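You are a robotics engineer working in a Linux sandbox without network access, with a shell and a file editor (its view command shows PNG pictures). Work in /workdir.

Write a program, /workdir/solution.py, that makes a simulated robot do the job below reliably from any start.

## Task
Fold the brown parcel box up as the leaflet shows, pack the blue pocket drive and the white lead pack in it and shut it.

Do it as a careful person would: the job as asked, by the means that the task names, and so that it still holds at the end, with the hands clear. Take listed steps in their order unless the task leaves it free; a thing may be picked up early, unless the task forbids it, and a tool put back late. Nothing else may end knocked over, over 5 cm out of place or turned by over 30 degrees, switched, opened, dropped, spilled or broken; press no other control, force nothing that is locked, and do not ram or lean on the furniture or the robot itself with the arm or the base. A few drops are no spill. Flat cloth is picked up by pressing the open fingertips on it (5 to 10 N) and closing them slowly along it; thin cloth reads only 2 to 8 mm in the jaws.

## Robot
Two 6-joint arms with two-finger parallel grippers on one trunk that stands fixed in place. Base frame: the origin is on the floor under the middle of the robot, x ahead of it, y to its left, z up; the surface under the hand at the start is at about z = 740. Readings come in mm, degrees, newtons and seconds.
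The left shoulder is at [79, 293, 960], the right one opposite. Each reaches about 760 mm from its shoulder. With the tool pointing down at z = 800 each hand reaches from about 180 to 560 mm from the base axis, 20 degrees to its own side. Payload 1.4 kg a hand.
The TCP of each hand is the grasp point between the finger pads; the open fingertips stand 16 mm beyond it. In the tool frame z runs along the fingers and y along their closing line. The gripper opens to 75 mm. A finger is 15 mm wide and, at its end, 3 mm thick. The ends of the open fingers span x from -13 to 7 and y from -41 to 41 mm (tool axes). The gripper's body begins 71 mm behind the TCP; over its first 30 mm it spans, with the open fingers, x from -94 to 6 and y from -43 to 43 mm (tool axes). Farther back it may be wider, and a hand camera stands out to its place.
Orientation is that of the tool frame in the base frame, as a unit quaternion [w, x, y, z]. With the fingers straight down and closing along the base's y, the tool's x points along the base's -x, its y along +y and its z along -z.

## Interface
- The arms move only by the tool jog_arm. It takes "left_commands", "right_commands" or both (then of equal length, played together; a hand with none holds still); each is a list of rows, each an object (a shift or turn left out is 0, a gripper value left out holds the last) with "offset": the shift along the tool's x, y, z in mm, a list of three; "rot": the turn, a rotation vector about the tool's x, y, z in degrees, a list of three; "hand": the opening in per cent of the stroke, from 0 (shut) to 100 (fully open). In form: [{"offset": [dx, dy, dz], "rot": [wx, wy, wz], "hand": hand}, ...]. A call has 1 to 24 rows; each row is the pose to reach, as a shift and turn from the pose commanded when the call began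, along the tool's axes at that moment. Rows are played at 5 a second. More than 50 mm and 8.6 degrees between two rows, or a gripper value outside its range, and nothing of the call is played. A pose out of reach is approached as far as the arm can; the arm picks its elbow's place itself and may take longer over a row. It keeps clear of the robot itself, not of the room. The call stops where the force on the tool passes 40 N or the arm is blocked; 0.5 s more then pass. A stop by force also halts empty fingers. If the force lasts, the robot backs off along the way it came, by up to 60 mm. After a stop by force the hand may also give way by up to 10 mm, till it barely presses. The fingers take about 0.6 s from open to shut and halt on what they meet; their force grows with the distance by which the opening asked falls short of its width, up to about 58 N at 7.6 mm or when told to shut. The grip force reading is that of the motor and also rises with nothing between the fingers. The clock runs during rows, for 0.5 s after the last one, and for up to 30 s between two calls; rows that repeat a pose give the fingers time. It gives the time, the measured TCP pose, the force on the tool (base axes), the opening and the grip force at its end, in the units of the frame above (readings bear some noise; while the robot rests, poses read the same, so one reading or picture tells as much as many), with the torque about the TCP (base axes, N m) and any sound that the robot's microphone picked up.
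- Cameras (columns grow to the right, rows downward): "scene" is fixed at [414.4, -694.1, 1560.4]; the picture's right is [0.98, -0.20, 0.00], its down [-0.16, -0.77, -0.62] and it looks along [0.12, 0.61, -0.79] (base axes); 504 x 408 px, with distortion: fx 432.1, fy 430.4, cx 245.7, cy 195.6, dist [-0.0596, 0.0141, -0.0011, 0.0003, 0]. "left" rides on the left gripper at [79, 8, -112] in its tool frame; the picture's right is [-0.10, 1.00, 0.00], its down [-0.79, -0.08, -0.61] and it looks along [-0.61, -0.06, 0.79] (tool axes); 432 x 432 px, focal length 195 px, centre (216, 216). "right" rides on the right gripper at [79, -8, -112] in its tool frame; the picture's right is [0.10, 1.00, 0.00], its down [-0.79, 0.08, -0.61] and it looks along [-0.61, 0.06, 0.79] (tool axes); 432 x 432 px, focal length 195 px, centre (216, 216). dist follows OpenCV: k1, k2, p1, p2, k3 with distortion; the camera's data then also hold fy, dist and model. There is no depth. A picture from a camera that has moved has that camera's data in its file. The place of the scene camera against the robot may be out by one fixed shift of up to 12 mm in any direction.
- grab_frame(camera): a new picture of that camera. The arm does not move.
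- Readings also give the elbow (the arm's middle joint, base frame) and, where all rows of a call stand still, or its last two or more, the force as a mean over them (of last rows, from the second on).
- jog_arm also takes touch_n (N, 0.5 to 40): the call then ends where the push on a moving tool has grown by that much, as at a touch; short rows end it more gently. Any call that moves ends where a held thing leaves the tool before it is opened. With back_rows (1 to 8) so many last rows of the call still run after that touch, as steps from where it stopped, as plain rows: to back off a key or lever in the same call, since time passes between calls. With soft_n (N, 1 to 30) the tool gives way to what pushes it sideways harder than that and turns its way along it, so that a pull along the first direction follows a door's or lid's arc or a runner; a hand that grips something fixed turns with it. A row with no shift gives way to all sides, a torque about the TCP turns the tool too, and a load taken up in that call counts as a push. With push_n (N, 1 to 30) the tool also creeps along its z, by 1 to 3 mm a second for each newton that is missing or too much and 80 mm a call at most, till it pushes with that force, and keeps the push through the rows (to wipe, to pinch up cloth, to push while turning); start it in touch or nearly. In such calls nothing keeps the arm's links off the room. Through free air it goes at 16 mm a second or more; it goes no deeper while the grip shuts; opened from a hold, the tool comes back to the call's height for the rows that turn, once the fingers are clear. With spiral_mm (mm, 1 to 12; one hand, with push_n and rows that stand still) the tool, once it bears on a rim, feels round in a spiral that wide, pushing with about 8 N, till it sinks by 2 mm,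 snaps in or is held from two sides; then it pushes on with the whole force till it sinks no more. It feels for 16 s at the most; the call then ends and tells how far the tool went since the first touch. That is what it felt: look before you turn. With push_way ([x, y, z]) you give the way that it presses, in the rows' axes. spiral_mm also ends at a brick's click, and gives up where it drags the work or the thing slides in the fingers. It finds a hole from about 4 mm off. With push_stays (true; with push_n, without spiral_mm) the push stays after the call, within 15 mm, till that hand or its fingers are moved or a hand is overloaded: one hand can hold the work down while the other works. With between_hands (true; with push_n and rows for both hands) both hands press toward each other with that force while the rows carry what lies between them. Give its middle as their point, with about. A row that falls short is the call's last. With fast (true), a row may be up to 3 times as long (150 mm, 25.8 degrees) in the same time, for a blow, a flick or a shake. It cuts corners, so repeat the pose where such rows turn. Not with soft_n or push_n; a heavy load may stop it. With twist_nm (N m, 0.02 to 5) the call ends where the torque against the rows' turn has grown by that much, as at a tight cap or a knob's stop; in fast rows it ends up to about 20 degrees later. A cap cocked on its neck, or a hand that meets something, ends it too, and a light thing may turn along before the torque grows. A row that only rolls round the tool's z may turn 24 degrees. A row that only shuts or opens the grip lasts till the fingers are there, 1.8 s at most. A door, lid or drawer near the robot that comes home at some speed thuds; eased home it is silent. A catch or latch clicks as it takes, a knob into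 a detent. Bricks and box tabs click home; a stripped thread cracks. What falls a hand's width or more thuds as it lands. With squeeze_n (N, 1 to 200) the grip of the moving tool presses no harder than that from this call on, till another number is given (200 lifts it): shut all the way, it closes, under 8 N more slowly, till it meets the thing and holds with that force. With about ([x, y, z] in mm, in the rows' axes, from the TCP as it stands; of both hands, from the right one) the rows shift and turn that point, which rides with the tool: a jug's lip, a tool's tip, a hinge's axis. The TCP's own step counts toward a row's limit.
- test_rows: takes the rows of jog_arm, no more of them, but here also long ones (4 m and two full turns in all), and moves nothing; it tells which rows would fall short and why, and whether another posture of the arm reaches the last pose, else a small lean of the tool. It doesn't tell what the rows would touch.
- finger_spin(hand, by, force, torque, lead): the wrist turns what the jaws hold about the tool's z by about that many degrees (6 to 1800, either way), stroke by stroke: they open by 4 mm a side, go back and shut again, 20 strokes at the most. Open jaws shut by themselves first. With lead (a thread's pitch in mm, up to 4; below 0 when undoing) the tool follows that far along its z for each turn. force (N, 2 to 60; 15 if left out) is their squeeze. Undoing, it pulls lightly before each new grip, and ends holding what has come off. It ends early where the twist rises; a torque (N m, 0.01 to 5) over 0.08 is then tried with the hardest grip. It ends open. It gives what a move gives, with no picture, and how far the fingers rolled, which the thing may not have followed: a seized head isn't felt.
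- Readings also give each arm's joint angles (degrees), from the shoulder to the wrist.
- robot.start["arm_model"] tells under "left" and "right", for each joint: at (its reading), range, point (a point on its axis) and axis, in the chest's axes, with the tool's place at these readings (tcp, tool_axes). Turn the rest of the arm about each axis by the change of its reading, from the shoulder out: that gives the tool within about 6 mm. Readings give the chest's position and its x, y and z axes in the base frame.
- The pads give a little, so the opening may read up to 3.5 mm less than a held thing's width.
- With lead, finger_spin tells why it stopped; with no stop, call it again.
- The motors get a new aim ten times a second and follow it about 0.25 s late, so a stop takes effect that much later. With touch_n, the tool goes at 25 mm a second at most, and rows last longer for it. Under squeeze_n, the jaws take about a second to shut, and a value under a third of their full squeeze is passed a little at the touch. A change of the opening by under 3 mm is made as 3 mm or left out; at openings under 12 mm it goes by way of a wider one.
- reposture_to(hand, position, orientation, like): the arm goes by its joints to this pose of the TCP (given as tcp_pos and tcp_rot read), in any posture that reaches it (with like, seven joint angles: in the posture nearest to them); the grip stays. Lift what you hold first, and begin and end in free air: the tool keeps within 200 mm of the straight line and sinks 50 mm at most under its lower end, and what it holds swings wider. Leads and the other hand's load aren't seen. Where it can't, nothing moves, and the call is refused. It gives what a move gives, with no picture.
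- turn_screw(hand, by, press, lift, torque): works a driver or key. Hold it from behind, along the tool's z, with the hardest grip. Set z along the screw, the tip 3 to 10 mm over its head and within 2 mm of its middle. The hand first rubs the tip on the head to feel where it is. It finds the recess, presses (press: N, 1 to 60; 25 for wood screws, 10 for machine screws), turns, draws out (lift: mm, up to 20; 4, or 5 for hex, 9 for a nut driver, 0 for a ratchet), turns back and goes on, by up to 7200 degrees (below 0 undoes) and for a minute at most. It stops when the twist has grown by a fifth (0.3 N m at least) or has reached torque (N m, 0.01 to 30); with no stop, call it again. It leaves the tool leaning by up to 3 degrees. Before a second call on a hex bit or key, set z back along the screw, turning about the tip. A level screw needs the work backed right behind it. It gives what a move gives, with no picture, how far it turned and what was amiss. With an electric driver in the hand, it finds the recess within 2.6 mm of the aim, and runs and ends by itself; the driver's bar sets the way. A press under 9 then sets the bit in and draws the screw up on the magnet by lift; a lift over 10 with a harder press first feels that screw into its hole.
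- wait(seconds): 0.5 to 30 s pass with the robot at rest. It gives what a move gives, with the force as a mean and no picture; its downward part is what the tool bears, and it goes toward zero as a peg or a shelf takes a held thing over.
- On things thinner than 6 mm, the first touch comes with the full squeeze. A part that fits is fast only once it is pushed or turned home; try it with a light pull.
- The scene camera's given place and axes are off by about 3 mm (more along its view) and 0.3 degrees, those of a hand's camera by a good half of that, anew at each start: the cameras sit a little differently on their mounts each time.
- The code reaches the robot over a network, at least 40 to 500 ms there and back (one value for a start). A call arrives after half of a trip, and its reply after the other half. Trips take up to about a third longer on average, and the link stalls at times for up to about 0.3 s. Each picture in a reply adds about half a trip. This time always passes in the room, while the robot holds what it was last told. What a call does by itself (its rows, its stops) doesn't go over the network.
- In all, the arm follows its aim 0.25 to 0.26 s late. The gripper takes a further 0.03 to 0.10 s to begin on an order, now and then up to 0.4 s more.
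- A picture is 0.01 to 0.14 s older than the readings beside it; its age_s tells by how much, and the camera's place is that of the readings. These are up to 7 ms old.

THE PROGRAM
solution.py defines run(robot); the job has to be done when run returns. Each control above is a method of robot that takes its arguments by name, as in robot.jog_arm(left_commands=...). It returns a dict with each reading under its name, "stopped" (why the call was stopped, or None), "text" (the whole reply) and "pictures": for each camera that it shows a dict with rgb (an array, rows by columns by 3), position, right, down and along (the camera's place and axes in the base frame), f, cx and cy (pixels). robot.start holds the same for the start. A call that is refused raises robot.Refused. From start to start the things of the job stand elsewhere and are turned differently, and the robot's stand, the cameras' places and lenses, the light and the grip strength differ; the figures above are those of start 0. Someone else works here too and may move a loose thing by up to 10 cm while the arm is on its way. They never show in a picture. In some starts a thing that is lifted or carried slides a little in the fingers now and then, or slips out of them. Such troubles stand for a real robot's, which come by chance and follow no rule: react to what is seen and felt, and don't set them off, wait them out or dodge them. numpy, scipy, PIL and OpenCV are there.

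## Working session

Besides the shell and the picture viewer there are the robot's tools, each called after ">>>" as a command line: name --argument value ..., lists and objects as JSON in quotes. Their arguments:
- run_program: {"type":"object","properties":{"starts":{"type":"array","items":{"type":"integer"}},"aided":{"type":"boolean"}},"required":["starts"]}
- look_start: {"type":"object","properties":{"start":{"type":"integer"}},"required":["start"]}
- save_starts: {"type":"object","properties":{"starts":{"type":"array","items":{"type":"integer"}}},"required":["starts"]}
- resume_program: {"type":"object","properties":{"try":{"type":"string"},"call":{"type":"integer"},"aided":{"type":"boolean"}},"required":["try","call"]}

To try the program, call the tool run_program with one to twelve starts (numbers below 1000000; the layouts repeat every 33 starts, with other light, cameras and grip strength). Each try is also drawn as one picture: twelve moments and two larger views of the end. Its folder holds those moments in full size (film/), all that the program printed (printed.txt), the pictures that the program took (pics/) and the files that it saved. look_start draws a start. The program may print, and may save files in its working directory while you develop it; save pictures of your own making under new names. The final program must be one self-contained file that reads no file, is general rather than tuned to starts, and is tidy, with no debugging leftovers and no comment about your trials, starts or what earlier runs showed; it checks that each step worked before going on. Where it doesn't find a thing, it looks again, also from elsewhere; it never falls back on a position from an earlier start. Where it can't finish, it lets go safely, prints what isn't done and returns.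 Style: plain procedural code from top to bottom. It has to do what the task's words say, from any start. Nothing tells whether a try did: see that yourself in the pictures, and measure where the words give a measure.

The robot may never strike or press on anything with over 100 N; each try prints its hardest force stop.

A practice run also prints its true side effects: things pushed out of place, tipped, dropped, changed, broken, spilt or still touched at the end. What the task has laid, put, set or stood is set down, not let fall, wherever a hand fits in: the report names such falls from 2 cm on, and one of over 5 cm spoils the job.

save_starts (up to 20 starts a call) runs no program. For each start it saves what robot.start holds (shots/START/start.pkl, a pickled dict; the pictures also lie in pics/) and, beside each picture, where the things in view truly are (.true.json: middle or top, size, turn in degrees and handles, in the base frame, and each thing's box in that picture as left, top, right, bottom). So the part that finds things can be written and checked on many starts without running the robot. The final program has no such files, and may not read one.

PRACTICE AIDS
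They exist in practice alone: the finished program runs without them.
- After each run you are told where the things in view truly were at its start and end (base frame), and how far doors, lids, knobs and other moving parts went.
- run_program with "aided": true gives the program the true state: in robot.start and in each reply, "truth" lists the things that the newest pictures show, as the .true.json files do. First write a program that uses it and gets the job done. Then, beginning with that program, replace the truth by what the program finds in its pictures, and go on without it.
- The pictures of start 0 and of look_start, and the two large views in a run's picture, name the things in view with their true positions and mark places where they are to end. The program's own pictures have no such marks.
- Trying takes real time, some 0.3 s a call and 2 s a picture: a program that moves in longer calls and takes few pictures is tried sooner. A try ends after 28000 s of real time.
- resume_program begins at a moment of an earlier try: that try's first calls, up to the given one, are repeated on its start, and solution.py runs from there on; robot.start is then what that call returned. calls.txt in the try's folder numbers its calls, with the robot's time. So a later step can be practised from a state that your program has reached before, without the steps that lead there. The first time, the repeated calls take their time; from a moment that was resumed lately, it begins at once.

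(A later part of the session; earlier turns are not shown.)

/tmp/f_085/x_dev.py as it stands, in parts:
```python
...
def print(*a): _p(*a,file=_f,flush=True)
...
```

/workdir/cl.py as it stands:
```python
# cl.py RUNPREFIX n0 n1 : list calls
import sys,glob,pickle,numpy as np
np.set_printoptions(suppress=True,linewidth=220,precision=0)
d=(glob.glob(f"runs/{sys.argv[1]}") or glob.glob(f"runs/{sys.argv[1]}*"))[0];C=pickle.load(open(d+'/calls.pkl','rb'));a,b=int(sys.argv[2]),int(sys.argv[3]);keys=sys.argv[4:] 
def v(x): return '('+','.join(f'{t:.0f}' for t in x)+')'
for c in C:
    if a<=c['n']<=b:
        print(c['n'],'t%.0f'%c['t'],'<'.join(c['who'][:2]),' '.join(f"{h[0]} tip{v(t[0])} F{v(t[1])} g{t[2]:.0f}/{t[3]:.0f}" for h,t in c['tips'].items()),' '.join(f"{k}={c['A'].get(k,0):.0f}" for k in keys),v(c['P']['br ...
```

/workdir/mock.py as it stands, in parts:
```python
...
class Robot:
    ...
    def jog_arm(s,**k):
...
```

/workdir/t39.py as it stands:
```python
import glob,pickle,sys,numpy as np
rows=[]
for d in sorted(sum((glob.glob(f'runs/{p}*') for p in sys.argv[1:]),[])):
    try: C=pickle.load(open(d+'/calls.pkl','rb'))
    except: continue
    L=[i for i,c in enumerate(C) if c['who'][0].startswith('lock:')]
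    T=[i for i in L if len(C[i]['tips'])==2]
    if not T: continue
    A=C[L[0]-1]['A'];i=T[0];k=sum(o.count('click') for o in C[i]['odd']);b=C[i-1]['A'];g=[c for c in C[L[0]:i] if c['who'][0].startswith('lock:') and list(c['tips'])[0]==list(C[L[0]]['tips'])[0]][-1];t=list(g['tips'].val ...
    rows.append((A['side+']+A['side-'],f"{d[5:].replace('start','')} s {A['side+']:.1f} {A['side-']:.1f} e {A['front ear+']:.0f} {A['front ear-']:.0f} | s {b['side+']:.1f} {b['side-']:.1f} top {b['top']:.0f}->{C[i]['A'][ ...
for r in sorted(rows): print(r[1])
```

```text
truly, at the end (base frame, mm): brown parcel box middle [388.0, -90.0, 742.0], turned -180.0 degrees; blue pocket drive middle [554.0, 176.0, 748.0], turned 101.0 degrees; brown parcel box inside top [388.0, -92.0, 743.0], turned -180.0 degrees; white lead pack middle [464.0, 203.0, 750.0], turned -100.0 degrees; brown parcel box wall top middle [387.0, -11.0, 791.0], turned to 88.1 degrees (shut 90.0, open 0.0); brown parcel box front wall middle [387.0, -8.0, 766.0], turned to 89.4 degrees (shut 90.0, open 0.0); brown parcel box inner wall middle [387.0, -15.0, 767.0], turned to 91.1 degrees (shut 90.0, open 0.0); brown parcel box back wall middle [388.0, -196.0, 742.0], turned to -0.1 degrees (shut 90.0, open 0.0); brown parcel box right back ear middle [331.0, -168.0, 766.0], turned to 91.5 degrees (shut 90.0, open 0.0); brown parcel box left back ear middle [445.0, -167.0, 766.0], turned to 92.1 degrees (shut 90.0, open 0.0); brown parcel box lid middle [389.0, -297.0, 741.0], turned to 0.1 degrees (shut 90.0, open 0.0); brown parcel box right lid wing middle [291.0, -301.0, 742.0], turned to 0.3 degrees (shut 90.0, open 0.0); brown parcel box left lid wing middle [487.0, -300.0, 742.0], turned to 0.3 degrees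 (shut 90.0, open 0.0); brown parcel box right side middle [303.0, -91.0, 766.0], turned to 89.1 degrees (shut 90.0, open 0.0); brown parcel box left side middle [472.0, -90.0, 766.0], turned to 89.1 degrees (shut 90.0, open 0.0); brown parcel box lid flap middle [390.0, -394.0, 742.0], turned to 0.0 degrees (shut 90.0, open 0.0)
truly, parts that move: brown parcel box right front ear turns from 90 (shut) to 0 (open) degrees: -0 at the start, -1.5 to 172 on the way, 89.6 at the end; brown parcel box right side turns from 90 (shut) to 0 (open) degrees: 0 at the start, 0 to 135.2 on the way, 89.1 at the end; brown parcel box front wall turns from 90 (shut) to 0 (open) degrees: -0 at the start, -0 to 93.1 on the way, 89.4 at the end; brown parcel box right back ear turns from 90 (shut) to 0 (open) degrees: 0 at the start, -1.5 to 172 on the way, 91.5 at the end; brown parcel box wall top turns from 90 (shut) to 0 (open) degrees: -0 at the start, -0.1 to 92.7 on the way, 88.1 at the end; brown parcel box inner wall turns from 90 (shut) to 0 (open) degrees: 0 at the start, 0 to 110.5 on the way, 91.1 at the end; brown parcel box back wall turns from 90 (shut) to 0 (open) degrees: -0 at the start, -0.6 to 0.7 on the way, -0.1 at the end; brown parcel box right lid wing turns from 90 (shut) to 0 (open) degrees: 0 at the start, 0 to 0.4 on the way, 0.3 at the end

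start 51: the program ran to its end; ended at 809 s after 381 calls; force stops 0; side effects: none; picture: runs/086_start51/film.png
truly, at the start (base frame, mm): brown parcel box middle [501.0, -174.0, 741.0], turned 179.0 degrees; blue pocket drive middle [547.0, 110.0, 748.0], turned -161.0 degrees; brown parcel box inside top [501.0, -176.0, 743.0], turned 179.0 degrees; white lead pack middle [339.0, 83.0, 750.0], turned -26.0 degrees; brown parcel box right side middle [393.0, -172.0, 741.0], turned to 0.0 degrees (shut 90.0, open 0.0); brown parcel box right back ear middle [391.0, -278.0, 741.0], turned to 0.0 degrees (shut 90.0, open 0.0); brown parcel box right front ear middle [395.0, -65.0, 741.0], turned to -0.0 degrees (shut 90.0, open 0.0); brown parcel box back wall middle [500.0, -280.0, 741.0], turned to -0.0 degrees (shut 90.0, open 0.0); brown parcel box right lid wing middle [399.0, -383.0, 741.0], turned to 0.0 degrees (shut 90.0, open 0.0); brown parcel box front wall middle [503.0, -68.0, 741.0], turned to -0.0 degrees (shut 90.0, open 0.0); brown parcel box wall top middle [504.0, -40.0, 741.0], turned to -0.0 degrees (shut 90.0, open 0.0); brown parcel box lid middle [498.0, -381.0, 741.0], turned to 0.0 degrees (shut 90.0, open 0.0); brown parcel box inner wall middle [504.0, -12.0, 741.0], turned to 0.0 degrees (shut 90.0, open 0.0); brown parcel box left side middle [610.0, -176.0, 741.0], turned to 0.0 degrees (shut 90.0, open 0.0); brown parcel box left back ear middle [608.0, -282.0, 741.0], turned to 0.0 degrees (shut 90.0, open 0.0); brown parcel box left front ear middle [612.0, -69.0, 741.0], turned to -0.0 degrees (shut 90.0, open 0.0)
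truly, at the end (base frame, mm): brown parcel box middle [391.0, -85.0, 742.0], turned 179.0 degrees; blue pocket drive middle [547.0, 110.0, 748.0], turned -161.0 degrees; brown parcel box inside top [391.0, -87.0, 743.0], turned 179.0 degrees; white lead pack middle [318.0, 213.0, 750.0], turned -30.0 degrees; brown parcel box wall top middle [391.0, -6.0, 791.0], turned to 88.3 degrees (shut 90.0, open 0.0); brown parcel box front wall middle [391.0, -3.0, 766.0], turned to 89.4 degrees (shut 90.0, open 0.0); brown parcel box inner wall middle [391.0, -10.0, 767.0], turned to 90.8 degrees (shut 90.0, open 0.0); brown parcel box back wall middle [390.0, -191.0, 742.0], turned to -0.2 degrees (shut 90.0, open 0.0); brown parcel box right back ear middle [333.0, -162.0, 767.0], turned to 90.5 degrees (shut 90.0, open 0.0); brown parcel box left back ear middle [447.0, -163.0, 767.0], turned to 92.2 degrees (shut 90.0, open 0.0); brown parcel box lid middle [389.0, -292.0, 741.0], turned to 0.2 degrees (shut 90.0, open 0.0); brown parcel box right lid wing middle [290.0, -295.0, 742.0], turned to 0.3 degrees (shut 90.0, open 0.0); brown parcel box left lid wing middle [487.0, -296.0, 742.0], turned to 0.2 degrees (shut 90.0, open 0.0); brown parcel box right side middle [306.0, -84.0, 766.0], turned to 89.1 degrees (shut 90.0, open 0.0); brown parcel box left side middle [475.0, -86.0, 766.0], turned to 89.1 degrees (shut 90.0, open 0.0); brown parcel box lid flap middle [388.0, -389.0, 742.0], turned to 0.0 degrees (shut 90.0, open 0.0)
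truly, parts that move: brown parcel box right side turns from 90 (shut) to 0 (open) degrees: 0 at the start, 0 to 136.9 on the way, 89.1 at the end; brown parcel box right back ear turns from 90 (shut) to 0 (open) degrees: 0 at the start, -1.8 to 172 on the way, 90.5 at the end; brown parcel box right front ear turns from 90 (shut) to 0 (open) degrees: -0 at the start, -1.7 to 172 on the way, 89.6 at the end; brown parcel box back wall turns from 90 (shut) to 0 (open) degrees: -0 at the start, -0.5 to 0.4 on the way, -0.2 at the end; brown parcel box right lid wing turns from 90 (shut) to 0 (open) degrees: 0 at the start, 0 to 0.4 on the way, 0.3 at the end; brown parcel box front wall turns from 90 (shut) to 0 (open) degrees: -0 at the start, -0 to 93.5 on the way, 89.4 at the end; brown parcel box wall top turns from 90 (shut) to 0 (open) degrees: -0 at the start, -0.1 to 91.7 on the way, 88.3 at the end; brown parcel box lid turns from 90 (shut) to 0 (open) degrees: 0 at the start, -0.3 to 0.2 on the way, 0.2 at the end

start 64: the program ran to its end; ended at 821 s after 399 calls; force stops 3, the hardest at 48 N; side effects: none; picture: runs/086_start64/film.png
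truly, at the start (base frame, mm): brown parcel box middle [442.0, -123.0, 741.0], turned -147.0 degrees; blue pocket drive middle [456.0, 182.0, 748.0], turned 124.0 degrees; brown parcel box inside top [443.0, -124.0, 743.0], turned -147.0 degrees; white lead pack middle [342.0, 141.0, 750.0], turned -100.0 degrees; brown parcel box right lid wing middle [476.0, -353.0, 741.0], turned to 0.0 degrees (shut 90.0, open 0.0); brown parcel box right back ear middle [410.0, -271.0, 741.0], turned to 0.0 degrees (shut 90.0, open 0.0); brown parcel box lid flap middle [609.0, -376.0, 741.0], turned to 0.0 degrees (shut 90.0, open 0.0); brown parcel box lid middle [556.0, -296.0, 741.0], turned to 0.0 degrees (shut 90.0, open 0.0); brown parcel box right side middle [351.0, -183.0, 741.0], turned to 0.0 degrees (shut 90.0, open 0.0); brown parcel box back wall middle [500.0, -211.0, 741.0], turned to -0.0 degrees (shut 90.0, open 0.0)
truly, at the end (base frame, mm): brown parcel box middle [392.0, -85.0, 742.0], turned 179.0 degrees; blue pocket drive middle [456.0, 182.0, 748.0], turned 124.0 degrees; brown parcel box inside top [392.0, -87.0, 743.0], turned 179.0 degrees; white lead pack middle [309.0, 198.0, 750.0], turned -90.0 degrees; brown parcel box wall top middle [393.0, -7.0, 791.0], turned to 87.9 degrees (shut 90.0, open 0.0); brown parcel box front wall middle [393.0, -3.0, 766.0], turned to 89.4 degrees (shut 90.0, open 0.0); brown parcel box inner wall middle [393.0, -11.0, 767.0], turned to 91.2 degrees (shut 90.0, open 0.0); brown parcel box back wall middle [390.0, -191.0, 742.0], turned to -0.1 degrees (shut 90.0, open 0.0); brown parcel box right back ear middle [334.0, -162.0, 766.0], turned to 90.6 degrees (shut 90.0, open 0.0); brown parcel box left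 back ear middle [447.0, -164.0, 766.0], turned to 91.4 degrees (shut 90.0, open 0.0); brown parcel box lid middle [388.0, -292.0, 741.0], turned to 0.1 degrees (shut 90.0, open 0.0); brown parcel box right lid wing middle [290.0, -294.0, 742.0], turned to 0.3 degrees (shut 90.0, open 0.0); brown parcel box left lid wing middle [486.0, -297.0, 742.0], turned to 0.2 degrees (shut 90.0, open 0.0); brown parcel box right side middle [307.0, -84.0, 766.0], turned to 89.1 degrees (shut 90.0, open 0.0); brown parcel box left side middle [476.0, -87.0, 766.0], turned to 89.1 degrees (shut 90.0, open 0.0); brown parcel box lid flap middle [386.0, -389.0, 742.0], turned to 0.0 degrees (shut 90.0, open 0.0)
truly, parts that move: brown parcel box right lid wing turns from 90 (shut) to 0 (open) degrees: 0 at the start, 0 to 0.3 on the way, 0.3 at the end; brown parcel box right back ear turns from 90 (shut) to 0 (open) degrees: 0 at the start, -1.2 to 172 on the way, 90.6 at the end; brown parcel box lid flap turns from 90 (shut) to 0 (open) degrees: 0 at the start, 0 to 0 on the way, 0 at the end; brown parcel box lid turns from 90 (shut) to 0 (open) degrees: 0 at the start, -0.2 to 0.1 on the way, 0.1 at the end; brown parcel box right side turns from 90 (shut) to 0 (open) degrees: 0 at the start, 0 to 129.2 on the way, 89.1 at the end; brown parcel box back wall turns from 90 (shut) to 0 (open) degrees: -0 at the start, -0.4 to 1 on the way, -0.1 at the end; brown parcel box inner wall turns from 90 (shut) to 0 (open) degrees: 0 at the start, 0 to 109.8 on the way, 91.2 at the end; brown parcel box left front ear turns from 90 (shut) to 0 (open) degrees: -0 at the start, -1.3 to 172 on the way, 89.6 at the end

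start 60: the program ran to its end; ended at 651 s after 323 calls; force stops 1, the hardest at 40 N; side effects: none; picture: runs/086_start60/film.png
truly, at the start (base frame, mm): brown parcel box middle [493.0, -227.0, 741.0], turned 173.0 degrees; blue pocket drive middle [614.0, 74.0, 748.0], turned -64.0 degrees; brown parcel box inside top [493.0, -229.0, 743.0], turned 173.0 degrees; white lead pack middle [349.0, 182.0, 750.0], turned 155.0 degrees; brown parcel box right side middle [385.0, -214.0, 741.0], turned to 0.0 degrees (shut 90.0, open 0.0); brown parcel box right back ear middle [372.0, -319.0, 741.0], turned to 0.0 degrees (shut 90.0, open 0.0); brown parcel box right front ear middle [398.0, -107.0, 741.0], turned to -0.0 degrees (shut 90.0, open 0.0); brown parcel box back wall middle [480.0, -333.0, 741.0], turned to -0.0 degrees (shut 90.0, open 0.0); brown parcel box front wall middle [506.0, -122.0, 741.0], turned to -0.0 degrees (shut 90.0, open 0.0); brown parcel box right lid wing middle [369.0, -424.0, 741.0], turned to 0.0 degrees (shut 90.0, open 0.0); brown parcel box wall top middle [509.0, -94.0, 741.0], turned to -0.0 degrees (shut 90.0, open 0.0); brown parcel box inner wall middle [513.0, -67.0, 741.0], turned to 0.0 degrees (shut 90.0, open 0.0); brown parcel box lid middle [467.0, -433.0, 741.0], turned to 0.0 degrees (shut 90.0, open 0.0); brown parcel box left side middle [601.0, -241.0, 741.0], turned to 0.0 degrees (shut 90.0, open 0.0); brown parcel box left back ear middle [587.0, -346.0, 741.0], turned to 0.0 degrees (shut 90.0, open 0.0); brown parcel box left front ear middle [614.0, -134.0, 741.0], turned to -0.0 degrees (shut 90.0, open 0.0)
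truly, at the end (base frame, mm): brown parcel box middle [388.0, -94.0, 742.0], turned -175.0 degrees; blue pocket drive middle [614.0, 74.0, 748.0], turned -64.0 degrees; brown parcel box inside top [388.0, -96.0, 743.0], turned -175.0 degrees; white lead pack middle [349.0, 182.0, 750.0], turned 155.0 degrees; brown parcel box wall top middle [381.0, -16.0, 791.0], turned to 87.5 degrees (shut 90.0, open 0.0); brown parcel box front wall middle [381.0, -13.0, 766.0], turned to 89.4 degrees (shut 90.0, open 0.0); brown parcel box inner wall middle [381.0, -20.0, 767.0], turned to 91.6 degrees (shut 90.0, open 0.0); brown parcel box back wall middle [398.0, -200.0, 742.0], turned to -0.1 degrees (shut 90.0, open 0.0); brown parcel box right back ear middle [338.0, -176.0, 766.0], turned to 92.7 degrees (shut 90.0, open 0.0); brown parcel box left back ear middle [452.0, -166.0, 766.0], turned to 92.4 degrees (shut 90.0, open 0.0); brown parcel box lid middle [407.0, -301.0, 741.0], turned to 0.1 degrees (shut 90.0, open 0.0); brown parcel box right lid wing middle [309.0, -313.0, 742.0], turned to 0.2 degrees (shut 90.0, open 0.0); brown parcel box left lid wing middle [505.0, -295.0, 742.0], turned to 0.2 degrees (shut 90.0, open 0.0); brown parcel box right side middle [304.0, -102.0, 766.0], turned to 89.1 degrees (shut 90.0, open 0.0); brown parcel box left side middle [472.0, -87.0, 766.0], turned to 89.1 degrees (shut 90.0, open 0.0); brown parcel box lid flap middle [416.0, -397.0, 742.0], turned to 0.0 degrees (shut 90.0, open 0.0)
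truly, parts that move: brown parcel box right side turns from 90 (shut) to 0 (open) degrees: 0 at the start, 0 to 127.6 on the way, 89.1 at the end; brown parcel box right back ear turns from 90 (shut) to 0 (open) degrees: 0 at the start, -1 to 172 on the way, 92.7 at the end; brown parcel box right front ear turns from 90 (shut) to 0 (open) degrees: -0 at the start, -0.9 to 172 on the way, 89.6 at the end; brown parcel box back wall turns from 90 (shut) to 0 (open) degrees: -0 at the start, -0.8 to 0.3 on the way, -0.1 at the end; brown parcel box front wall turns from 90 (shut) to 0 (open) degrees: -0 at the start, -0 to 93.4 on the way, 89.4 at the end; brown parcel box right lid wing turns from 90 (shut) to 0 (open) degrees: 0 at the start, 0 to 0.2 on the way, 0.2 at the end; brown parcel box wall top turns from 90 (shut) to 0 (open) degrees: -0 at the start, -0.1 to 92 on the way, 87.5 at the end; brown parcel box inner wall turns from 90 (shut) to 0 (open) degrees: 0 at the start, -0.1 to 108.5 on the way, 91.6 at the end

start 41: the program ran to its end; ended at 855 s after 387 calls; force stops 0; side effects: none; picture: runs/086_start41/film.png
truly, at the start (base frame, mm): brown parcel box middle [466.0, -115.0, 741.0], turned -4.0 degrees; blue pocket drive middle [597.0, 238.0, 748.0], turned -138.0 degrees; brown parcel box inside top [467.0, -113.0, 743.0], turned -4.0 degrees; white lead pack middle [364.0, 299.0, 750.0], turned -27.0 degrees; brown parcel box left lid wing middle [382.0, 102.0, 741.0], turned to 0.0 degrees (shut 90.0, open 0.0); brown parcel box lid flap middle [487.0, 189.0, 741.0], turned to 0.0 degrees (shut 90.0, open 0.0); brown parcel box lid middle [480.0, 92.0, 741.0], turned to 0.0 degrees (shut 90.0, open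 0.0); brown parcel box left back ear middle [365.0, -2.0, 741.0], turned to 0.0 degrees (shut 90.0, open 0.0); brown parcel box right lid wing middle [579.0, 89.0, 741.0], turned to 0.0 degrees (shut 90.0, open 0.0); brown parcel box back wall middle [474.0, -8.0, 741.0], turned to -0.0 degrees (shut 90.0, open 0.0); brown parcel box left front ear middle [351.0, -215.0, 741.0], turned to -0.0 degrees (shut 90.0, open 0.0); brown parcel box inner wall middle [456.0, -276.0, 741.0], turned to 0.0 degrees (shut 90.0, open 0.0); brown parcel box right back ear middle [582.0, -16.0, 741.0], turned to 0.0 degrees (shut 90.0, open 0.0); brown parcel box wall top middle [458.0, -248.0, 741.0], turned to -0.0 degrees (shut 90.0, open 0.0); brown parcel box left side middle [358.0, -107.0, 741.0], turned to 0.0 degrees (shut 90.0, open 0.0); brown parcel box front wall middle [459.0, -221.0, 741.0], turned to -0.0 degrees (shut 90.0, open 0.0)
truly, at the end (base frame, mm): brown parcel box middle [387.0, -113.0, 742.0], turned -1.0 degrees; blue pocket drive middle [597.0, 238.0, 748.0], turned -138.0 degrees; brown parcel box inside top [387.0, -111.0, 743.0], turned -1.0 degrees; white lead pack middle [364.0, 299.0, 750.0], turned -27.0 degrees; brown parcel box wall top middle [385.0, -192.0, 791.0], turned to 89.0 degrees (shut 90.0, open 0.0); brown parcel box front wall middle [385.0, -195.0, 766.0], turned to 89.4 degrees (shut 90.0, open 0.0); brown parcel box inner wall middle [385.0, -188.0, 766.0], turned to 90.1 degrees (shut 90.0, open 0.0); brown parcel box back wall middle [389.0, -7.0, 742.0], turned to -0.1 degrees (shut 90.0, open 0.0); brown parcel box left back ear middle [331.0, -35.0, 766.0], turned to 92.1 degrees (shut 90.0, open 0.0); brown parcel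 box right back ear middle [445.0, -38.0, 766.0], turned to 93.5 degrees (shut 90.0, open 0.0); brown parcel box lid middle [391.0, 94.0, 741.0], turned to 0.1 degrees (shut 90.0, open 0.0); brown parcel box left lid wing middle [292.0, 99.0, 742.0], turned to 0.3 degrees (shut 90.0, open 0.0); brown parcel box right lid wing middle [489.0, 95.0, 742.0], turned to 0.2 degrees (shut 90.0, open 0.0); brown parcel box left side middle [302.0, -111.0, 766.0], turned to 89.2 degrees (shut 90.0, open 0.0); brown parcel box right side middle [471.0, -115.0, 766.0], turned to 89.2 degrees (shut 90.0, open 0.0); brown parcel box lid flap middle [393.0, 191.0, 742.0], turned to 0.0 degrees (shut 90.0, open 0.0)
truly, parts that move: brown parcel box left lid wing turns from 90 (shut) to 0 (open) degrees: 0 at the start, 0 to 0.3 on the way, 0.3 at the end; brown parcel box lid flap turns from 90 (shut) to 0 (open) degrees: 0 at the start, 0 to 0 on the way, 0 at the end; brown parcel box lid turns from 90 (shut) to 0 (open) degrees: 0 at the start, -0.2 to 0.2 on the way, 0.1 at the end; brown parcel box left back ear turns from 90 (shut) to 0 (open) degrees: 0 at the start, -1.3 to 172 on the way, 92.1 at the end; brown parcel box right lid wing turns from 90 (shut) to 0 (open) degrees: 0 at the start, 0 to 0.2 on the way, 0.2 at the end; brown parcel box back wall turns from 90 (shut) to 0 (open) degrees: -0 at the start, -0.2 to 0.5 on the way, -0.1 at the end; brown parcel box left front ear turns from 90 (shut) to 0 (open) degrees: -0 at the start, -1.3 to 172 on the way, 89.6 at the end; brown parcel box inner wall turns from 90 (shut) to 0 (open) degrees: 0 at the start, -0.1 to 110.8 on the way, 90.1 at the end
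```

```bash
cd /workdir; python3 t39.py 086; for d in runs/086*; do echo "## $d"; sed -n '/^== 4/,$p' $d/out.txt | grep -v "left the tool" | cut -c1-170 | sed -e 's/look \[.*err//' ; done
```

```text
086_59 s 87.8 87.8 e 90 89 | s 88.4 88.3 top 70->72 gap 8.7 grip 36 
086_60 s 87.8 87.8 e 89 89 | s 88.4 88.4 top 72->80 gap 9.0 grip 18 **
086_51 s 88.0 88.0 e 90 90 | s 88.3 88.3 top 70->71 gap 9.9 grip 11 
086_53 s 88.0 88.0 e 90 90 | s 88.3 88.3 top 70->72 gap 8.6 grip 50 
086_134 s 88.3 88.3 e 90 90 | s 88.3 88.3 top 69->70 gap 8.6 grip 33 
086_41 s 88.4 88.4 e 90 90 | s 88.3 88.3 top 69->80 gap 8.6 grip 34 **
086_55 s 88.5 88.5 e 90 90 | s 88.4 88.4 top 72->81 gap 15.8 grip 12 **
086_50 s 88.8 88.8 e 90 90 | s 88.3 88.3 top 75->70 gap 18.2 grip 11 
086_140 s 89.2 89.2 e 90 90 | s 88.3 88.5 top 69->74 gap 8.5 grip 37 
086_64 s 90.5 90.0 e 90 90 | s 88.3 88.4 top 77->70 gap 22.6 grip 13 
## runs/086_start134
== 4 fold_front2 call 271 t 572.4 be+:92 be-:93 fe+:91 fe-:93 s+:82 s-:81
sabotage True
275 t575  [ 0.3  0.1 -0. ] F=1(0)
293 t614  [ 0.9  0.2 -0. ] F=32(31) T=-1(1)
297 t617  [ 0.5  0.1 -0. ] F=32(31) T=-1(1)
317 t669  [0.1 0.4 0.1] F=91(90) T=67(70) I=106(109)
press left out
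321 t672  [0.8 1.5 0.2] F=88(90) T=79(70) I=112(109)
336 t714 LOOK FAILED [391 -83 178] err [-47.2  -5.5 -27.8] F=88(15) T=79(49) I=112(66)
349 t737  [ 0.  -0.2 -0.1] F=16(15) T=41(49) I=108(66) s+=67(66) fe+=90(91) be+=95(91) s-=81(81) fe-=91(93) be-=88(93)
358 t756  [ 0.2  1.5 -0.7] 
  !! 368 ['lock:1568', 'fold_front:1577'] ['heard: click, click']
374 t800  [ 1.2  0.8 -0.6] 
383 t816  [ 1.8  1.2 -0.6] 
END t 815.8 be+:91 be-:93 F89 fe+:90 fe-:90 I92 s+:89 s-:89 T88 {'brown': array([390., -88., 180.,   2.,   0.]), 'blue ': array([448., 198., -48.,   8.,   0.]), 'white': 
real 1294
## runs/086_start140
== 4 fold_front2 call 267 t 571.3 be+:98 be-:94 fe+:98 fe-:93 s+:81 s-:83
sabotage True
271 t574  [-0.8 -0.6  0.2] F=1(0)
  !! 273 ['hold:1288', 'pin_base:1515'] ['stopped in row 12 (left hand): the force on the tool passed its limit at 40 N (the readings are from after the stop); the comman
Lifting the front: stopped in row 12 (left hand): the force on the tool passed its limit at 40 N (the readings are from after the stop); the commanded pose is now the mea
279 t585  [ 0.1 -0.5  0.2] F=1(0)
297 t625  [-0.6 -0.4  0.1] F=32(31) T=-1(1)
301 t628  [-0.5 -0.5  0. ] F=32(31) T=-1(1)
  !! 307 ['roll_over:1545', 'lock:1562'] ['stopped in row 14 (right hand): the force on the tool passed its limit at 46 N (the readings are from after the stop); the comm
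Locking the front wall: stopped in row 14 (right hand): the force on the tool passed its limit at 46 N (the readings are from after the stop); the commanded pose is now t
  !! 308 ['back_off:712', 'fold_front:1577'] ['stopped in row 2 (right hand): the force on the tool passed its limit at 44 N (the readings are from after the stop); the c
319 t672  [ 0.2  1.8 -0. ] F=49(51) T=3(49) I=53(4)
335 t721  [0. 0. 0.] F=87(90) T=76(73) I=115(106)
press left out
339 t724  [-0.4 -0.7 -0. ] F=88(90) T=74(73) I=116(106)
  !! 348 ['lock:1568', 'fold_front:1577'] ['heard: click, click']
354 t765  [-0.5 -0.8  0.1] 
365 t793  [-0.5 -1.2  0. ] 
END t 793.4 be+:98 be-:93 F89 fe+:90 fe-:90 I89 s+:89 s-:89 T90 {'brown': array([ 394., -107.,    0.,    2.,    0.]), 'blue ': array([ 597.,  238., -138.,    8.,    0.]),
real 1253
## runs/086_start41
== 4 fold_front2 call 334 t 730.1 be+:92 be-:94 fe+:92 fe-:92 s+:82 s-:82
sabotage True
338 t733  [-0.5 -1.  -0.4] F=1(0)
356 t773  [-0.6 -1.  -0.5] F=32(31) T=-1(1)
359 t775  [-0.5 -0.7 -0.5] F=32(31) T=-3(1)
  !! 370 ['lock:1568', 'fold_front:1577'] ['heard: click, click']
376 t827  [-0.4 -0.3 -0.2] 
387 t855  [-0.3 -1.3 -0.2] 
END t 855.0 be+:92 be-:94 F89 fe+:90 fe-:90 I90 s+:89 s-:89 T89 {'brown': array([ 387., -113.,   -1.,    2.,    0.]), 'blue ': array([ 597.,  238., -138.,    8.,    0.]),
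real 1278
## runs/086_start50
== 4 fold_front2 call 261 t 546.8 be+:92 be-:93 fe+:91 fe-:94 s+:83 s-:82
sabotage False
265 t550  [ 0.3 -0.4  0.2] F=1(0)
274 t568  [-0.8  0.1  0. ] 
292 t605  [-0.4 -0.3 -0.1] F=33(32) T=-1(1)
295 t607  [-0.6 -0.2 -0.1] F=33(32) T=-1(1)
312 t657  [ 0.1 -0.3  0.4] F=59(51) T=79(48) I=58(62)
328 t702  [-0.6  1.9 -0.6] F=91(90) T=66(70) I=49(108)
337 t718  [-0.4  1.2 -0.6] F=89(90) T=71(70) I=49(108)
  !! 346 ['lock:1568', 'fold_front:1577'] ['heard: click, click']
352 t758  [-0.5  0.8  0.2] 
361 t774  [-0.6  1.2  0.2] 
END t 773.8 be+:92 be-:92 F89 fe+:90 fe-:90 I91 s+:89 s-:89 T88 {'brown': array([ 388.,  -90., -180.,    2.,    0.]), 'blue ': array([554., 176., 101.,   8.,   0.]), 'whi
real 1170
## runs/086_start51
== 4 fold_front2 call 274 t 550.8 be+:91 be-:93 fe+:92 fe-:92 s+:82 s-:82
sabotage False
278 t554  [-0.5 -0.2 -0.6] F=1(0)
296 t592  [-0.3  0.1 -0.5] F=33(32) T=-1(1)
299 t594  [-0.5 -0.1 -0.5] F=33(32) T=-1(1)
316 t645  [-0.2  1.7 -0.6] F=90(90) T=68(70) I=104(108)
325 t661  [ 0.3  0.6 -0.6] F=87(90) T=80(70) I=111(108)
340 t701  [-0.2 -0.2 -0.5] F=50(51) T=79(47) I=108(64)
356 t747  [-0.7  0.4 -0.5] F=56(51) T=55(47) I=51(65)
  !! 366 ['lock:1568', 'fold_front:1577'] ['heard: click, click']
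372 t793  [-0.6  1.1  0.3] 
381 t809  [-0.4  1.7  0.4] 
END t 808.9 be+:90 be-:92 F89 fe+:90 fe-:90 I91 s+:89 s-:89 T88 {'brown': array([391., -85., 179.,   2.,   0.]), 'blue ': array([ 547.,  110., -161.,    8.,    0.]), 'whi
real 1238
## runs/086_start53
== 4 fold_front2 call 311 t 732.8 be+:93 be-:93 fe+:91 fe-:95 s+:82 s-:81
sabotage False
315 t736  [ 0.7  0.3 -0.3] F=2(0)
333 t778  [ 0.6 -0.  -0.3] F=32(31) T=-2(1)
336 t780  [ 0.6 -0.3 -0.3] F=32(31) T=-2(1)
353 t834  [ 0.9  0.1 -0.6] F=90(90) T=69(70) I=103(108)
364 t865  [ 0.6  1.1 -0.5] F=88(90) T=82(70) I=109(108)
  !! 373 ['lock:1568', 'fold_front:1577'] ['heard: click, click']
379 t908  [ 1.  -0.7 -0.4] 
390 t938  [ 0.9  0.3 -0.3] 
END t 938.3 be+:93 be-:93 F89 fe+:90 fe-:90 I89 s+:89 s-:89 T90 {'brown': array([379., 115., 173.,   2.,   0.]), 'blue ': array([373., 411.,  15.,   8.,   0.]), 'white': 
real 1405
## runs/086_start55
== 4 fold_front2 call 290 t 607.2 be+:91 be-:93 fe+:91 fe-:93 s+:82 s-:83
sabotage False
294 t610  [-0.3 -0.1  0.1] F=1(0)
312 t648  [0.  0.1 0.1] F=32(31) T=-0(1)
316 t651  [0.  0.  0.1] F=32(31) T=-1(1)
  !! 327 ['lock:1568', 'fold_front:1577'] ['heard: click, click']
333 t700  [-0.4  1.1  0.1] 
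342 t716  [-0.4  0.7  0. ] 
END t 715.7 be+:91 be-:92 F89 fe+:90 fe-:90 I92 s+:89 s-:89 T88 {'brown': array([ 431.,  -49., -180.,    2.,    0.]), 'blue ': array([664., 227., -12.,   8.,   0.]), 'whi
real 1078
## runs/086_start59
== 4 fold_front2 call 288 t 623.9 be+:92 be-:94 fe+:97 fe-:94 s+:82 s-:81
sabotage False
292 t627  [ 1.1 -1.   0.4] F=1(0)
310 t669  [ 2.1 -0.   0.4] F=32(31) T=-1(1)
314 t672  [ 1.8 -0.5  0.4] F=32(31) T=-1(1)
331 t724  [ 0.9 -0.8  0.5] F=58(51) T=60(48) I=49(63)
  !! 341 ['lock:1568', 'fold_front:1577'] ['heard: click, click']
347 t773  [ 1.7  0.7 -0.2] 
356 t790  [ 1.9  1.  -0.2] 
END t 789.5 be+:92 be-:94 F89 fe+:90 fe-:90 I92 s+:89 s-:89 T87 {'brown': array([383., -90., 179.,   2.,   0.]), 'blue ': array([585.,  -8.,  94.,   8.,   0.]), 'white': 
real 1165
## runs/086_start60
== 4 fold_front2 call 270 t 537.3 be+:93 be-:92 fe+:97 fe-:92 s+:82 s-:82
sabotage False
274 t540  [0.4 1.3 0.1] F=1(0)
293 t581  [-0.3  1.3  0.1] F=32(31) T=-0(1)
297 t584  [-0.2  1.2  0.1] F=31(31) T=-0(1)
  !! 308 ['lock:1568', 'fold_front:1577'] ['heard: click, click']
314 t635  [0. 2. 0.] 
323 t651  [0.7 2.4 0.1] 
END t 650.9 be+:93 be-:92 F89 fe+:90 fe-:90 I92 s+:89 s-:89 T88 {'brown': array([ 388.,  -94., -175.,    2.,    0.]), 'blue ': array([614.,  74., -64.,   8.,   0.]), 'whi
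real 999
## runs/086_start64
== 4 fold_front2 call 298 t 598.9 be+:91 be-:92 fe+:98 fe-:93 s+:81 s-:82
sabotage False
302 t602  [-0.1  0.1 -0.1] F=1(0)
320 t640  [ 0.1 -0.3 -0.1] F=32(31) T=-1(1)
323 t642  [-0.1 -0.2 -0.1] F=32(31) T=-1(1)
  !! 329 ['roll_over:1545', 'lock:1562'] ['stopped in row 15 (left hand): the force on the tool passed its limit at 40 N (the readings are from after the stop); the comma
Locking the front wall: stopped in row 15 (left hand): the force on the tool passed its limit at 40 N (the readings are from after the stop); the commanded pose is now th
  !! 330 ['back_off:712', 'fold_front:1577'] ['stopped in row 2 (left hand): the force on the tool passed its limit at 48 N (the readings are from after the stop); the co
341 t686  [-0.5 -1.4 -0. ] F=50(51) T=14(50) I=44(2)
357 t734  [-0.2 -0.1 -0.1] F=89(90) T=69(70) I=50(109)
366 t749  [ 0.3  0.3 -0.1] F=89(90) T=69(70) I=54(109)
375 t767  [ 0.1  0.5 -0.3] 
  !! 384 ['lock:1568', 'fold_front:1577'] ['heard: click, click']
390 t806  [-0.4  0.1 -0.5] 
399 t821  [ 0.3  0.2 -0.5] 
END t 821.3 be+:91 be-:91 F89 fe+:90 fe-:90 I91 s+:89 s-:89 T88 {'brown': array([392., -85., 179.,   2.,   0.]), 'blue ': array([456., 182., 124.,   8.,   0.]), 'white': 
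real 1227
```

```bash
cd /workdir && python3 cl.py 086_start134 304 336 front top inner | cut -c1-220; echo; python3 cl.py 086_start51 305 340 front top inner | cut -c1-220
```

```text
304 t640 roll_over:1545<lock:1562 l tip(-11,-69,8) F(1,-2,-2) g27/2 front=88 top=79 inner=80 (389,-90,177,2,0)
305 t642 lock:1564<fold_front:1577 l tip(-12,-79,8) F(-4,3,1) g9/33 front=90 top=69 inner=111 (389,-89,177,2,0)
306 t644 let_go:1292<lock:1565 r tip(-9,33,109) F(-0,-0,-1) g0/18 front=90 top=69 inner=111 (389,-89,177,2,0)
307 t645 anchor:636<travel:649  front=90 top=69 inner=111 (389,-89,177,2,0)
308 t649 travel:660<go_to:665 r tip(63,20,119) F(-1,-3,-4) g0/17 front=90 top=69 inner=111 (389,-89,177,2,0)
309 t651 lock:1567<fold_front:1577 r tip(64,-83,60) F(-0,0,2) g0/18 front=90 top=69 inner=111 (389,-89,177,2,0)
310 t654 lock:1568<fold_front:1577 l tip(-12,-79,8) F(-2,1,-0) g9/34 r tip(64,-82,55) F(1,-0,-2) g0/17 front=90 top=70 inner=110 (389,-89,177,3,0)
311 t657 lock:1569<fold_front:1577 r tip(63,21,119) F(-2,-0,0) g0/18 front=90 top=70 inner=110 (389,-89,177,3,0)
312 t660 lock:1570<fold_front:1577 l tip(-11,-126,113) F(-3,0,-2) g75/0 front=90 top=70 inner=109 (389,-88,177,1,0)
313 t661 anchor:636<travel:649  front=90 top=70 inner=109 (389,-88,177,1,0)
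314 t665 travel:660<view_from:755 l tip(0,-129,114) F(-2,1,-1) g75/0 front=90 top=70 inner=109 (389,-88,177,1,0)
316 t669 travel:660<view_from:755 r tip(-1,129,115) F(2,0,0) g75/0 front=90 top=70 inner=109 (389,-88,177,1,0)
318 t671 travel:660<view_from:755 l tip(1,-130,110) F(-2,2,0) g75/0 front=90 top=70 inner=109 (389,-88,177,1,0)
320 t672 travel:660<view_from:755 r tip(-0,129,110) F(-4,-0,-0) g75/0 front=90 top=70 inner=109 (389,-88,177,1,0)
322 t674 travel:660<go_to:665 r tip(0,40,97) F(-2,-1,0) g50/0 front=90 top=70 inner=109 (389,-88,177,1,0)
323 t677 hold:1288<pin_base:1515 r tip(2,43,3) F(2,2,23) g0/13 front=90 top=70 inner=109 (389,-89,177,1,0)
324 t681 travel:660<go_to:665 l tip(-11,-73,101) F(4,-4,-0) g44/0 front=90 top=70 inner=109 (389,-88,177,1,0)
325 t684 lock:1560<fold_front:1577 l tip(-7,-76,13) F(4,-4,3) g28/1 front=10 top=80 inner=98 (389,-88,177,1,0)
326 t687 lock:1564<fold_front:1577 l tip(-10,-78,13) F(1,1,2) g10/0 front=18 top=76 inner=101 (389,-88,177,1,0)
327 t689 let_go:1292<lock:1565 r tip(2,38,97) F(-1,-1,-1) g0/13 front=20 top=77 inner=102 (389,-87,177,2,0)
328 t693 travel:660<go_to:665 r tip(64,20,120) F(1,-0,-1) g0/14 front=20 top=77 inner=102 (389,-87,177,1,0)
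329 t696 lock:1567<fold_front:1577 r tip(64,-83,60) F(1,-0,2) g0/14 front=20 top=77 inner=102 (389,-87,177,1,0)
330 t699 lock:1568<fold_front:1577 l tip(-9,-80,11) F(1,-1,0) g9/0 r tip(62,-83,51) F(1,-1,0) g0/14 front=14 top=80 inner=103 (385,-84,176,4,2)
331 t702 lock:1569<fold_front:1577 r tip(62,20,118) F(-1,-2,-3) g0/14 front=4 top=75 inner=103 (437,-97,-153,2,0)
332 t705 lock:1570<fold_front:1577 l tip(-12,-125,111) F(-1,-0,-1) g75/0 front=15 top=49 inner=66 (437,-81,-155,2,0)
333 t709 travel:660<view_from:755 l tip(0,-130,110) F(-6,2,0) g75/0 front=15 top=49 inner=66 (437,-81,-155,2,0)
335 t714 travel:660<view_from:755 r tip(-0,128,110) F(5,2,-0) g75/0 front=15 top=49 inner=66 (437,-81,-155,2,0)

305 t617 roll_over:1545<lock:1562 l tip(-10,-70,8) F(2,-2,-3) g27/2 front=88 top=74 inner=85 (393,-78,180,1,0)
306 t619 lock:1564<fold_front:1577 l tip(-11,-79,10) F(0,-0,-0) g10/11 front=90 top=70 inner=109 (393,-78,180,1,0)
307 t621 let_go:1292<lock:1565 r tip(1,40,95) F(-1,-0,-0) g0/5 front=90 top=70 inner=110 (393,-79,180,2,0)
308 t626 travel:660<go_to:665 r tip(64,20,119) F(0,0,-1) g0/4 front=90 top=70 inner=110 (393,-79,180,2,0)
309 t628 lock:1567<fold_front:1577 r tip(64,-82,59) F(-1,-1,-1) g0/5 front=90 top=70 inner=110 (393,-79,180,2,0)
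310 t631 lock:1568<fold_front:1577 l tip(-11,-78,11) F(3,-2,-0) g9/33 r tip(64,-83,56) F(-0,-1,-2) g0/4 front=90 top=71 inner=109 (393,-79,180,3,0)
311 t633 lock:1569<fold_front:1577 r tip(66,19,122) F(1,-0,-1) g0/4 front=90 top=71 inner=109 (393,-79,180,3,0)
312 t637 lock:1570<fold_front:1577 l tip(-9,-127,115) F(-2,1,-1) g75/0 front=90 top=70 inner=108 (393,-78,180,2,0)
313 t640 travel:660<view_from:755 l tip(-0,-129,114) F(-3,1,-1) g75/0 front=90 top=70 inner=108 (393,-78,180,2,0)
315 t645 travel:660<view_from:755 r tip(1,130,115) F(2,0,-0) g75/0 front=90 top=70 inner=108 (393,-78,180,2,0)
317 t648 travel:660<park:700 r tip(87,359,189) F(-2,1,0) g75/0 front=90 top=70 inner=108 (393,-78,180,2,0)
318 t650 travel:660<go_to:665 l tip(2,-74,91) F(4,-4,0) g52/0 front=90 top=70 inner=108 (393,-78,180,2,0)
319 t652 front_press:1498<front_press:2097 l tip(3,-75,47) F(4,-1,27) g51/0 front=90 top=70 inner=108 (393,-78,180,2,0)
320 t655 front_press:1499<front_press:2097 l tip(-1,-75,88) F(0,-1,-2) g52/0 front=90 top=70 inner=108 (393,-77,180,2,0)
321 t656 rise:688<view_from:754 l tip(-1,-74,109) F(1,0,-1) g52/0 front=90 top=70 inner=108 (393,-77,180,2,0)
322 t658 travel:660<view_from:755 l tip(2,-131,108) F(-3,0,0) g75/0 front=90 top=70 inner=108 (393,-77,180,2,0)
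324 t661 travel:660<view_from:755 r tip(0,130,109) F(5,-1,1) g75/0 front=90 top=70 inner=108 (393,-77,180,2,0)
326 t663 travel:660<go_to:665 r tip(0,41,97) F(5,2,0) g47/0 front=90 top=70 inner=108 (393,-77,180,2,0)
327 t666 hold:1288<pin_base:1515 r tip(2,42,3) F(0,1,24) g0/10 front=90 top=70 inner=108 (393,-78,180,1,0)
328 t670 travel:660<go_to:665 l tip(-11,-72,101) F(4,-4,-0) g45/0 front=90 top=70 inner=108 (393,-77,180,1,0)
329 t672 lock:1560<fold_front:1577 l tip(-12,-69,12) F(-3,2,-0) g33/0 front=90 top=70 inner=108 (393,-77,180,1,0)
330 t675 lock:1564<fold_front:1577 l tip(-10,-79,9) F(0,0,-0) g9/34 front=90 top=70 inner=110 (393,-77,180,1,0)
331 t677 let_go:1292<lock:1565 r tip(1,38,96) F(-0,-1,-1) g0/10 front=90 top=70 inner=110 (393,-77,180,2,0)
332 t681 travel:660<go_to:665 r tip(65,20,119) F(-2,0,-1) g0/10 front=90 top=70 inner=110 (394,-77,179,2,0)
333 t684 lock:1567<fold_front:1577 r tip(63,-83,61) F(2,0,2) g0/10 front=90 top=70 inner=110 (394,-77,179,2,0)
334 t687 lock:1568<fold_front:1577 l tip(-11,-79,11) F(8,-6,0) g9/34 r tip(66,-84,55) F(-2,-0,-1) g0/10 front=90 top=70 inner=110 (394,-77,179,4,0)
335 t689 lock:1569<fold_front:1577 r tip(65,18,120) F(-2,-0,-2) g0/10 front=90 top=70 inner=110 (394,-77,179,4,0)
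336 t693 lock:1570<fold_front:1577 l tip(-13,-123,114) F(-0,1,-2) g75/0 front=51 top=47 inner=64 (394,-81,180,1,0)
337 t696 travel:660<view_from:755 l tip(0,-129,109) F(-1,1,-1) g75/0 front=51 top=47 inner=64 (394,-81,180,1,0)
339 t701 travel:660<view_from:755 r tip(-0,130,111) F(-1,1,0) g75/0 front=51 top=47 inner=64 (394,-81,180,1,0)
```

```bash
cd /workdir && for s in 50 53 55 59 60 64 140 41; do echo "## $s"; python3 cl.py 086_start$s 0 999 front top inner | grep -E "lock:15(64|68)<" | cut -c1-200| sed 's/<fold_front:1577//'; done
```

```text
## 50
302 t632 lock:1564 l tip(-11,-75,11) F(2,-0,-1) g18/11 front=89 top=80 inner=86 (385,-87,180,1,0)
306 t643 lock:1568 l tip(-10,-78,10) F(-5,4,0) g10/12 r tip(64,-83,55) F(1,-0,-0) g0/40 front=90 top=70 inner=108 (385,-87,-180,3,1)
318 t677 lock:1564 l tip(-12,-78,11) F(-5,4,-0) g9/34 front=90 top=70 inner=110 (386,-91,-180,1,0)
322 t688 lock:1568 l tip(-11,-78,10) F(4,-4,0) g9/34 r tip(63,-84,54) F(1,-1,-3) g0/43 front=90 top=72 inner=108 (386,-91,-179,2,0)
342 t733 lock:1564 l tip(-10,-78,10) F(2,-0,-0) g9/12 front=90 top=70 inner=110 (386,-91,-179,1,0)
346 t744 lock:1568 l tip(-12,-78,10) F(7,-6,-0) g9/14 r tip(64,-83,56) F(0,0,-2) g0/42 front=90 top=80 inner=100 (389,-91,-180,8,2) heard: click, click
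## 53
343 t806 lock:1564 l tip(-8,-79,10) F(9,-1,0) g9/50 front=90 top=70 inner=110 (377,114,173,1,0)
347 t820 lock:1568 l tip(-9,-79,11) F(-3,1,-1) g9/38 r tip(67,-82,56) F(-1,-1,-2) g0/17 front=90 top=72 inner=108 (379,113,173,2,0)
369 t880 lock:1564 l tip(-11,-78,11) F(-4,1,1) g9/10 front=90 top=70 inner=110 (379,114,173,1,0)
373 t894 lock:1568 l tip(-10,-77,10) F(0,-1,0) g9/11 r tip(66,-83,58) F(-0,-0,-1) g0/22 front=90 top=80 inner=100 (379,114,173,6,0) heard: click, click
## 55
323 t675 lock:1564 l tip(-10,-75,10) F(4,-1,0) g16/12 front=89 top=75 inner=95 (432,-50,180,1,0)
327 t686 lock:1568 l tip(-10,-78,10) F(-7,6,-3) g9/15 r tip(66,-83,55) F(1,0,-2) g0/23 front=90 top=81 inner=99 (431,-50,-180,4,0) heard: click, click
## 59
321 t697 lock:1564 l tip(-12,-78,9) F(7,-3,0) g9/36 front=90 top=70 inner=110 (384,-88,178,1,0)
325 t710 lock:1568 l tip(-11,-78,10) F(3,-2,0) g9/36 r tip(64,-84,57) F(-0,0,-2) g0/14 front=90 top=72 inner=108 (385,-88,178,3,0)
337 t746 lock:1564 l tip(-13,-78,9) F(3,-3,-1) g9/13 front=90 top=72 inner=108 (384,-91,178,1,0)
341 t758 lock:1568 l tip(-11,-78,9) F(1,-0,-0) g9/13 r tip(64,-82,56) F(1,-0,-2) g0/9 front=90 top=80 inner=100 (383,-91,179,5,1) heard: click, click
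## 60
304 t609 lock:1564 l tip(-12,-78,11) F(-5,4,-0) g9/18 front=90 top=72 inner=108 (388,-96,-175,1,0)
308 t621 lock:1568 l tip(-11,-79,12) F(3,-3,1) g9/18 r tip(64,-83,56) F(-3,-1,-2) g0/29 front=90 top=80 inner=100 (388,-95,-175,5,0) heard: click, click
## 64
347 t706 lock:1564 l tip(-12,-73,10) F(-4,5,-1) g23/13 front=89 top=90 inner=72 (381,-114,171,1,0)
351 t720 lock:1568 l tip(-11,-77,10) F(9,-5,0) g10/16 r tip(63,-83,56) F(-1,1,2) g0/29 front=90 top=70 inner=109 (380,-114,171,4,1)
380 t780 lock:1564 l tip(-9,-77,10) F(5,-2,0) g9/25 front=90 top=70 inner=110 (391,-86,179,1,0)
384 t792 lock:1568 l tip(-9,-78,9) F(2,-1,1) g9/26 r tip(65,-83,55) F(-0,0,3) g0/36 front=90 top=82 inner=99 (392,-85,179,2,0) heard: click, click
## 140
325 t695 lock:1564 r tip(-11,-80,11) F(-6,2,1) g8/37 front=90 top=69 inner=111 (394,-108,0,1,0)
329 t707 lock:1568 l tip(63,-82,56) F(-1,-1,-3) g0/0 r tip(-11,-79,11) F(3,-1,0) g8/37 front=90 top=74 inner=107 (394,-108,0,2,0)
344 t739 lock:1564 r tip(-10,-79,11) F(4,-1,0) g9/24 front=90 top=74 inner=106 (393,-108,0,1,0)
348 t751 lock:1568 l tip(64,-82,56) F(0,1,-2) g0/14 r tip(-11,-78,11) F(-3,0,-0) g9/24 front=90 top=80 inner=100 (394,-107,0,2,0) heard: click, click
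## 41
366 t800 lock:1564 r tip(-9,-78,11) F(-2,1,0) g9/34 front=90 top=69 inner=111 (385,-113,-1,1,0)
370 t813 lock:1568 l tip(66,-81,55) F(-3,-3,-3) g0/3 r tip(-11,-78,10) F(3,1,0) g9/35 front=90 top=80 inner=101 (387,-113,-1,2,0) heard: click, click
```

```bash
cd /workdir && cat > solution.py <<'EOF'
import numpy as np
def run(robot):
    def go(js, shift=True):
        rows=[dict(offset=[0,(js[0]-j)/2*shift,0],hand=j/.75) for j in js]
        r=robot.jog_arm(left_commands=rows)
        if shift:
            g=r['left_finger_gap'];robot.jog_arm(left_commands=[dict(offset=[0,-(js[0]-js[-1])/2,0])])
            return g
        return r['left_finger_gap']
    f=open('out.txt','w')
    for name,pre,js,sh in (('ramp',28,[24,20,16]+[7.5]*7,True),('rampstill',28,[24,20,16]+[7.5]*7,False),('step16',16,[7.5]*5,False),('hold16',28,[24,20,16,16,16,16]+[7.5]*5,True),('step13',13,[7.5]*5,False)):
        out=[]
        for k in range(9):
            go([pre]*3,False);out.append(round(go(js,sh),1))
        print(name,out,file=f,flush=True)
EOF
```

```text
(no output)
```

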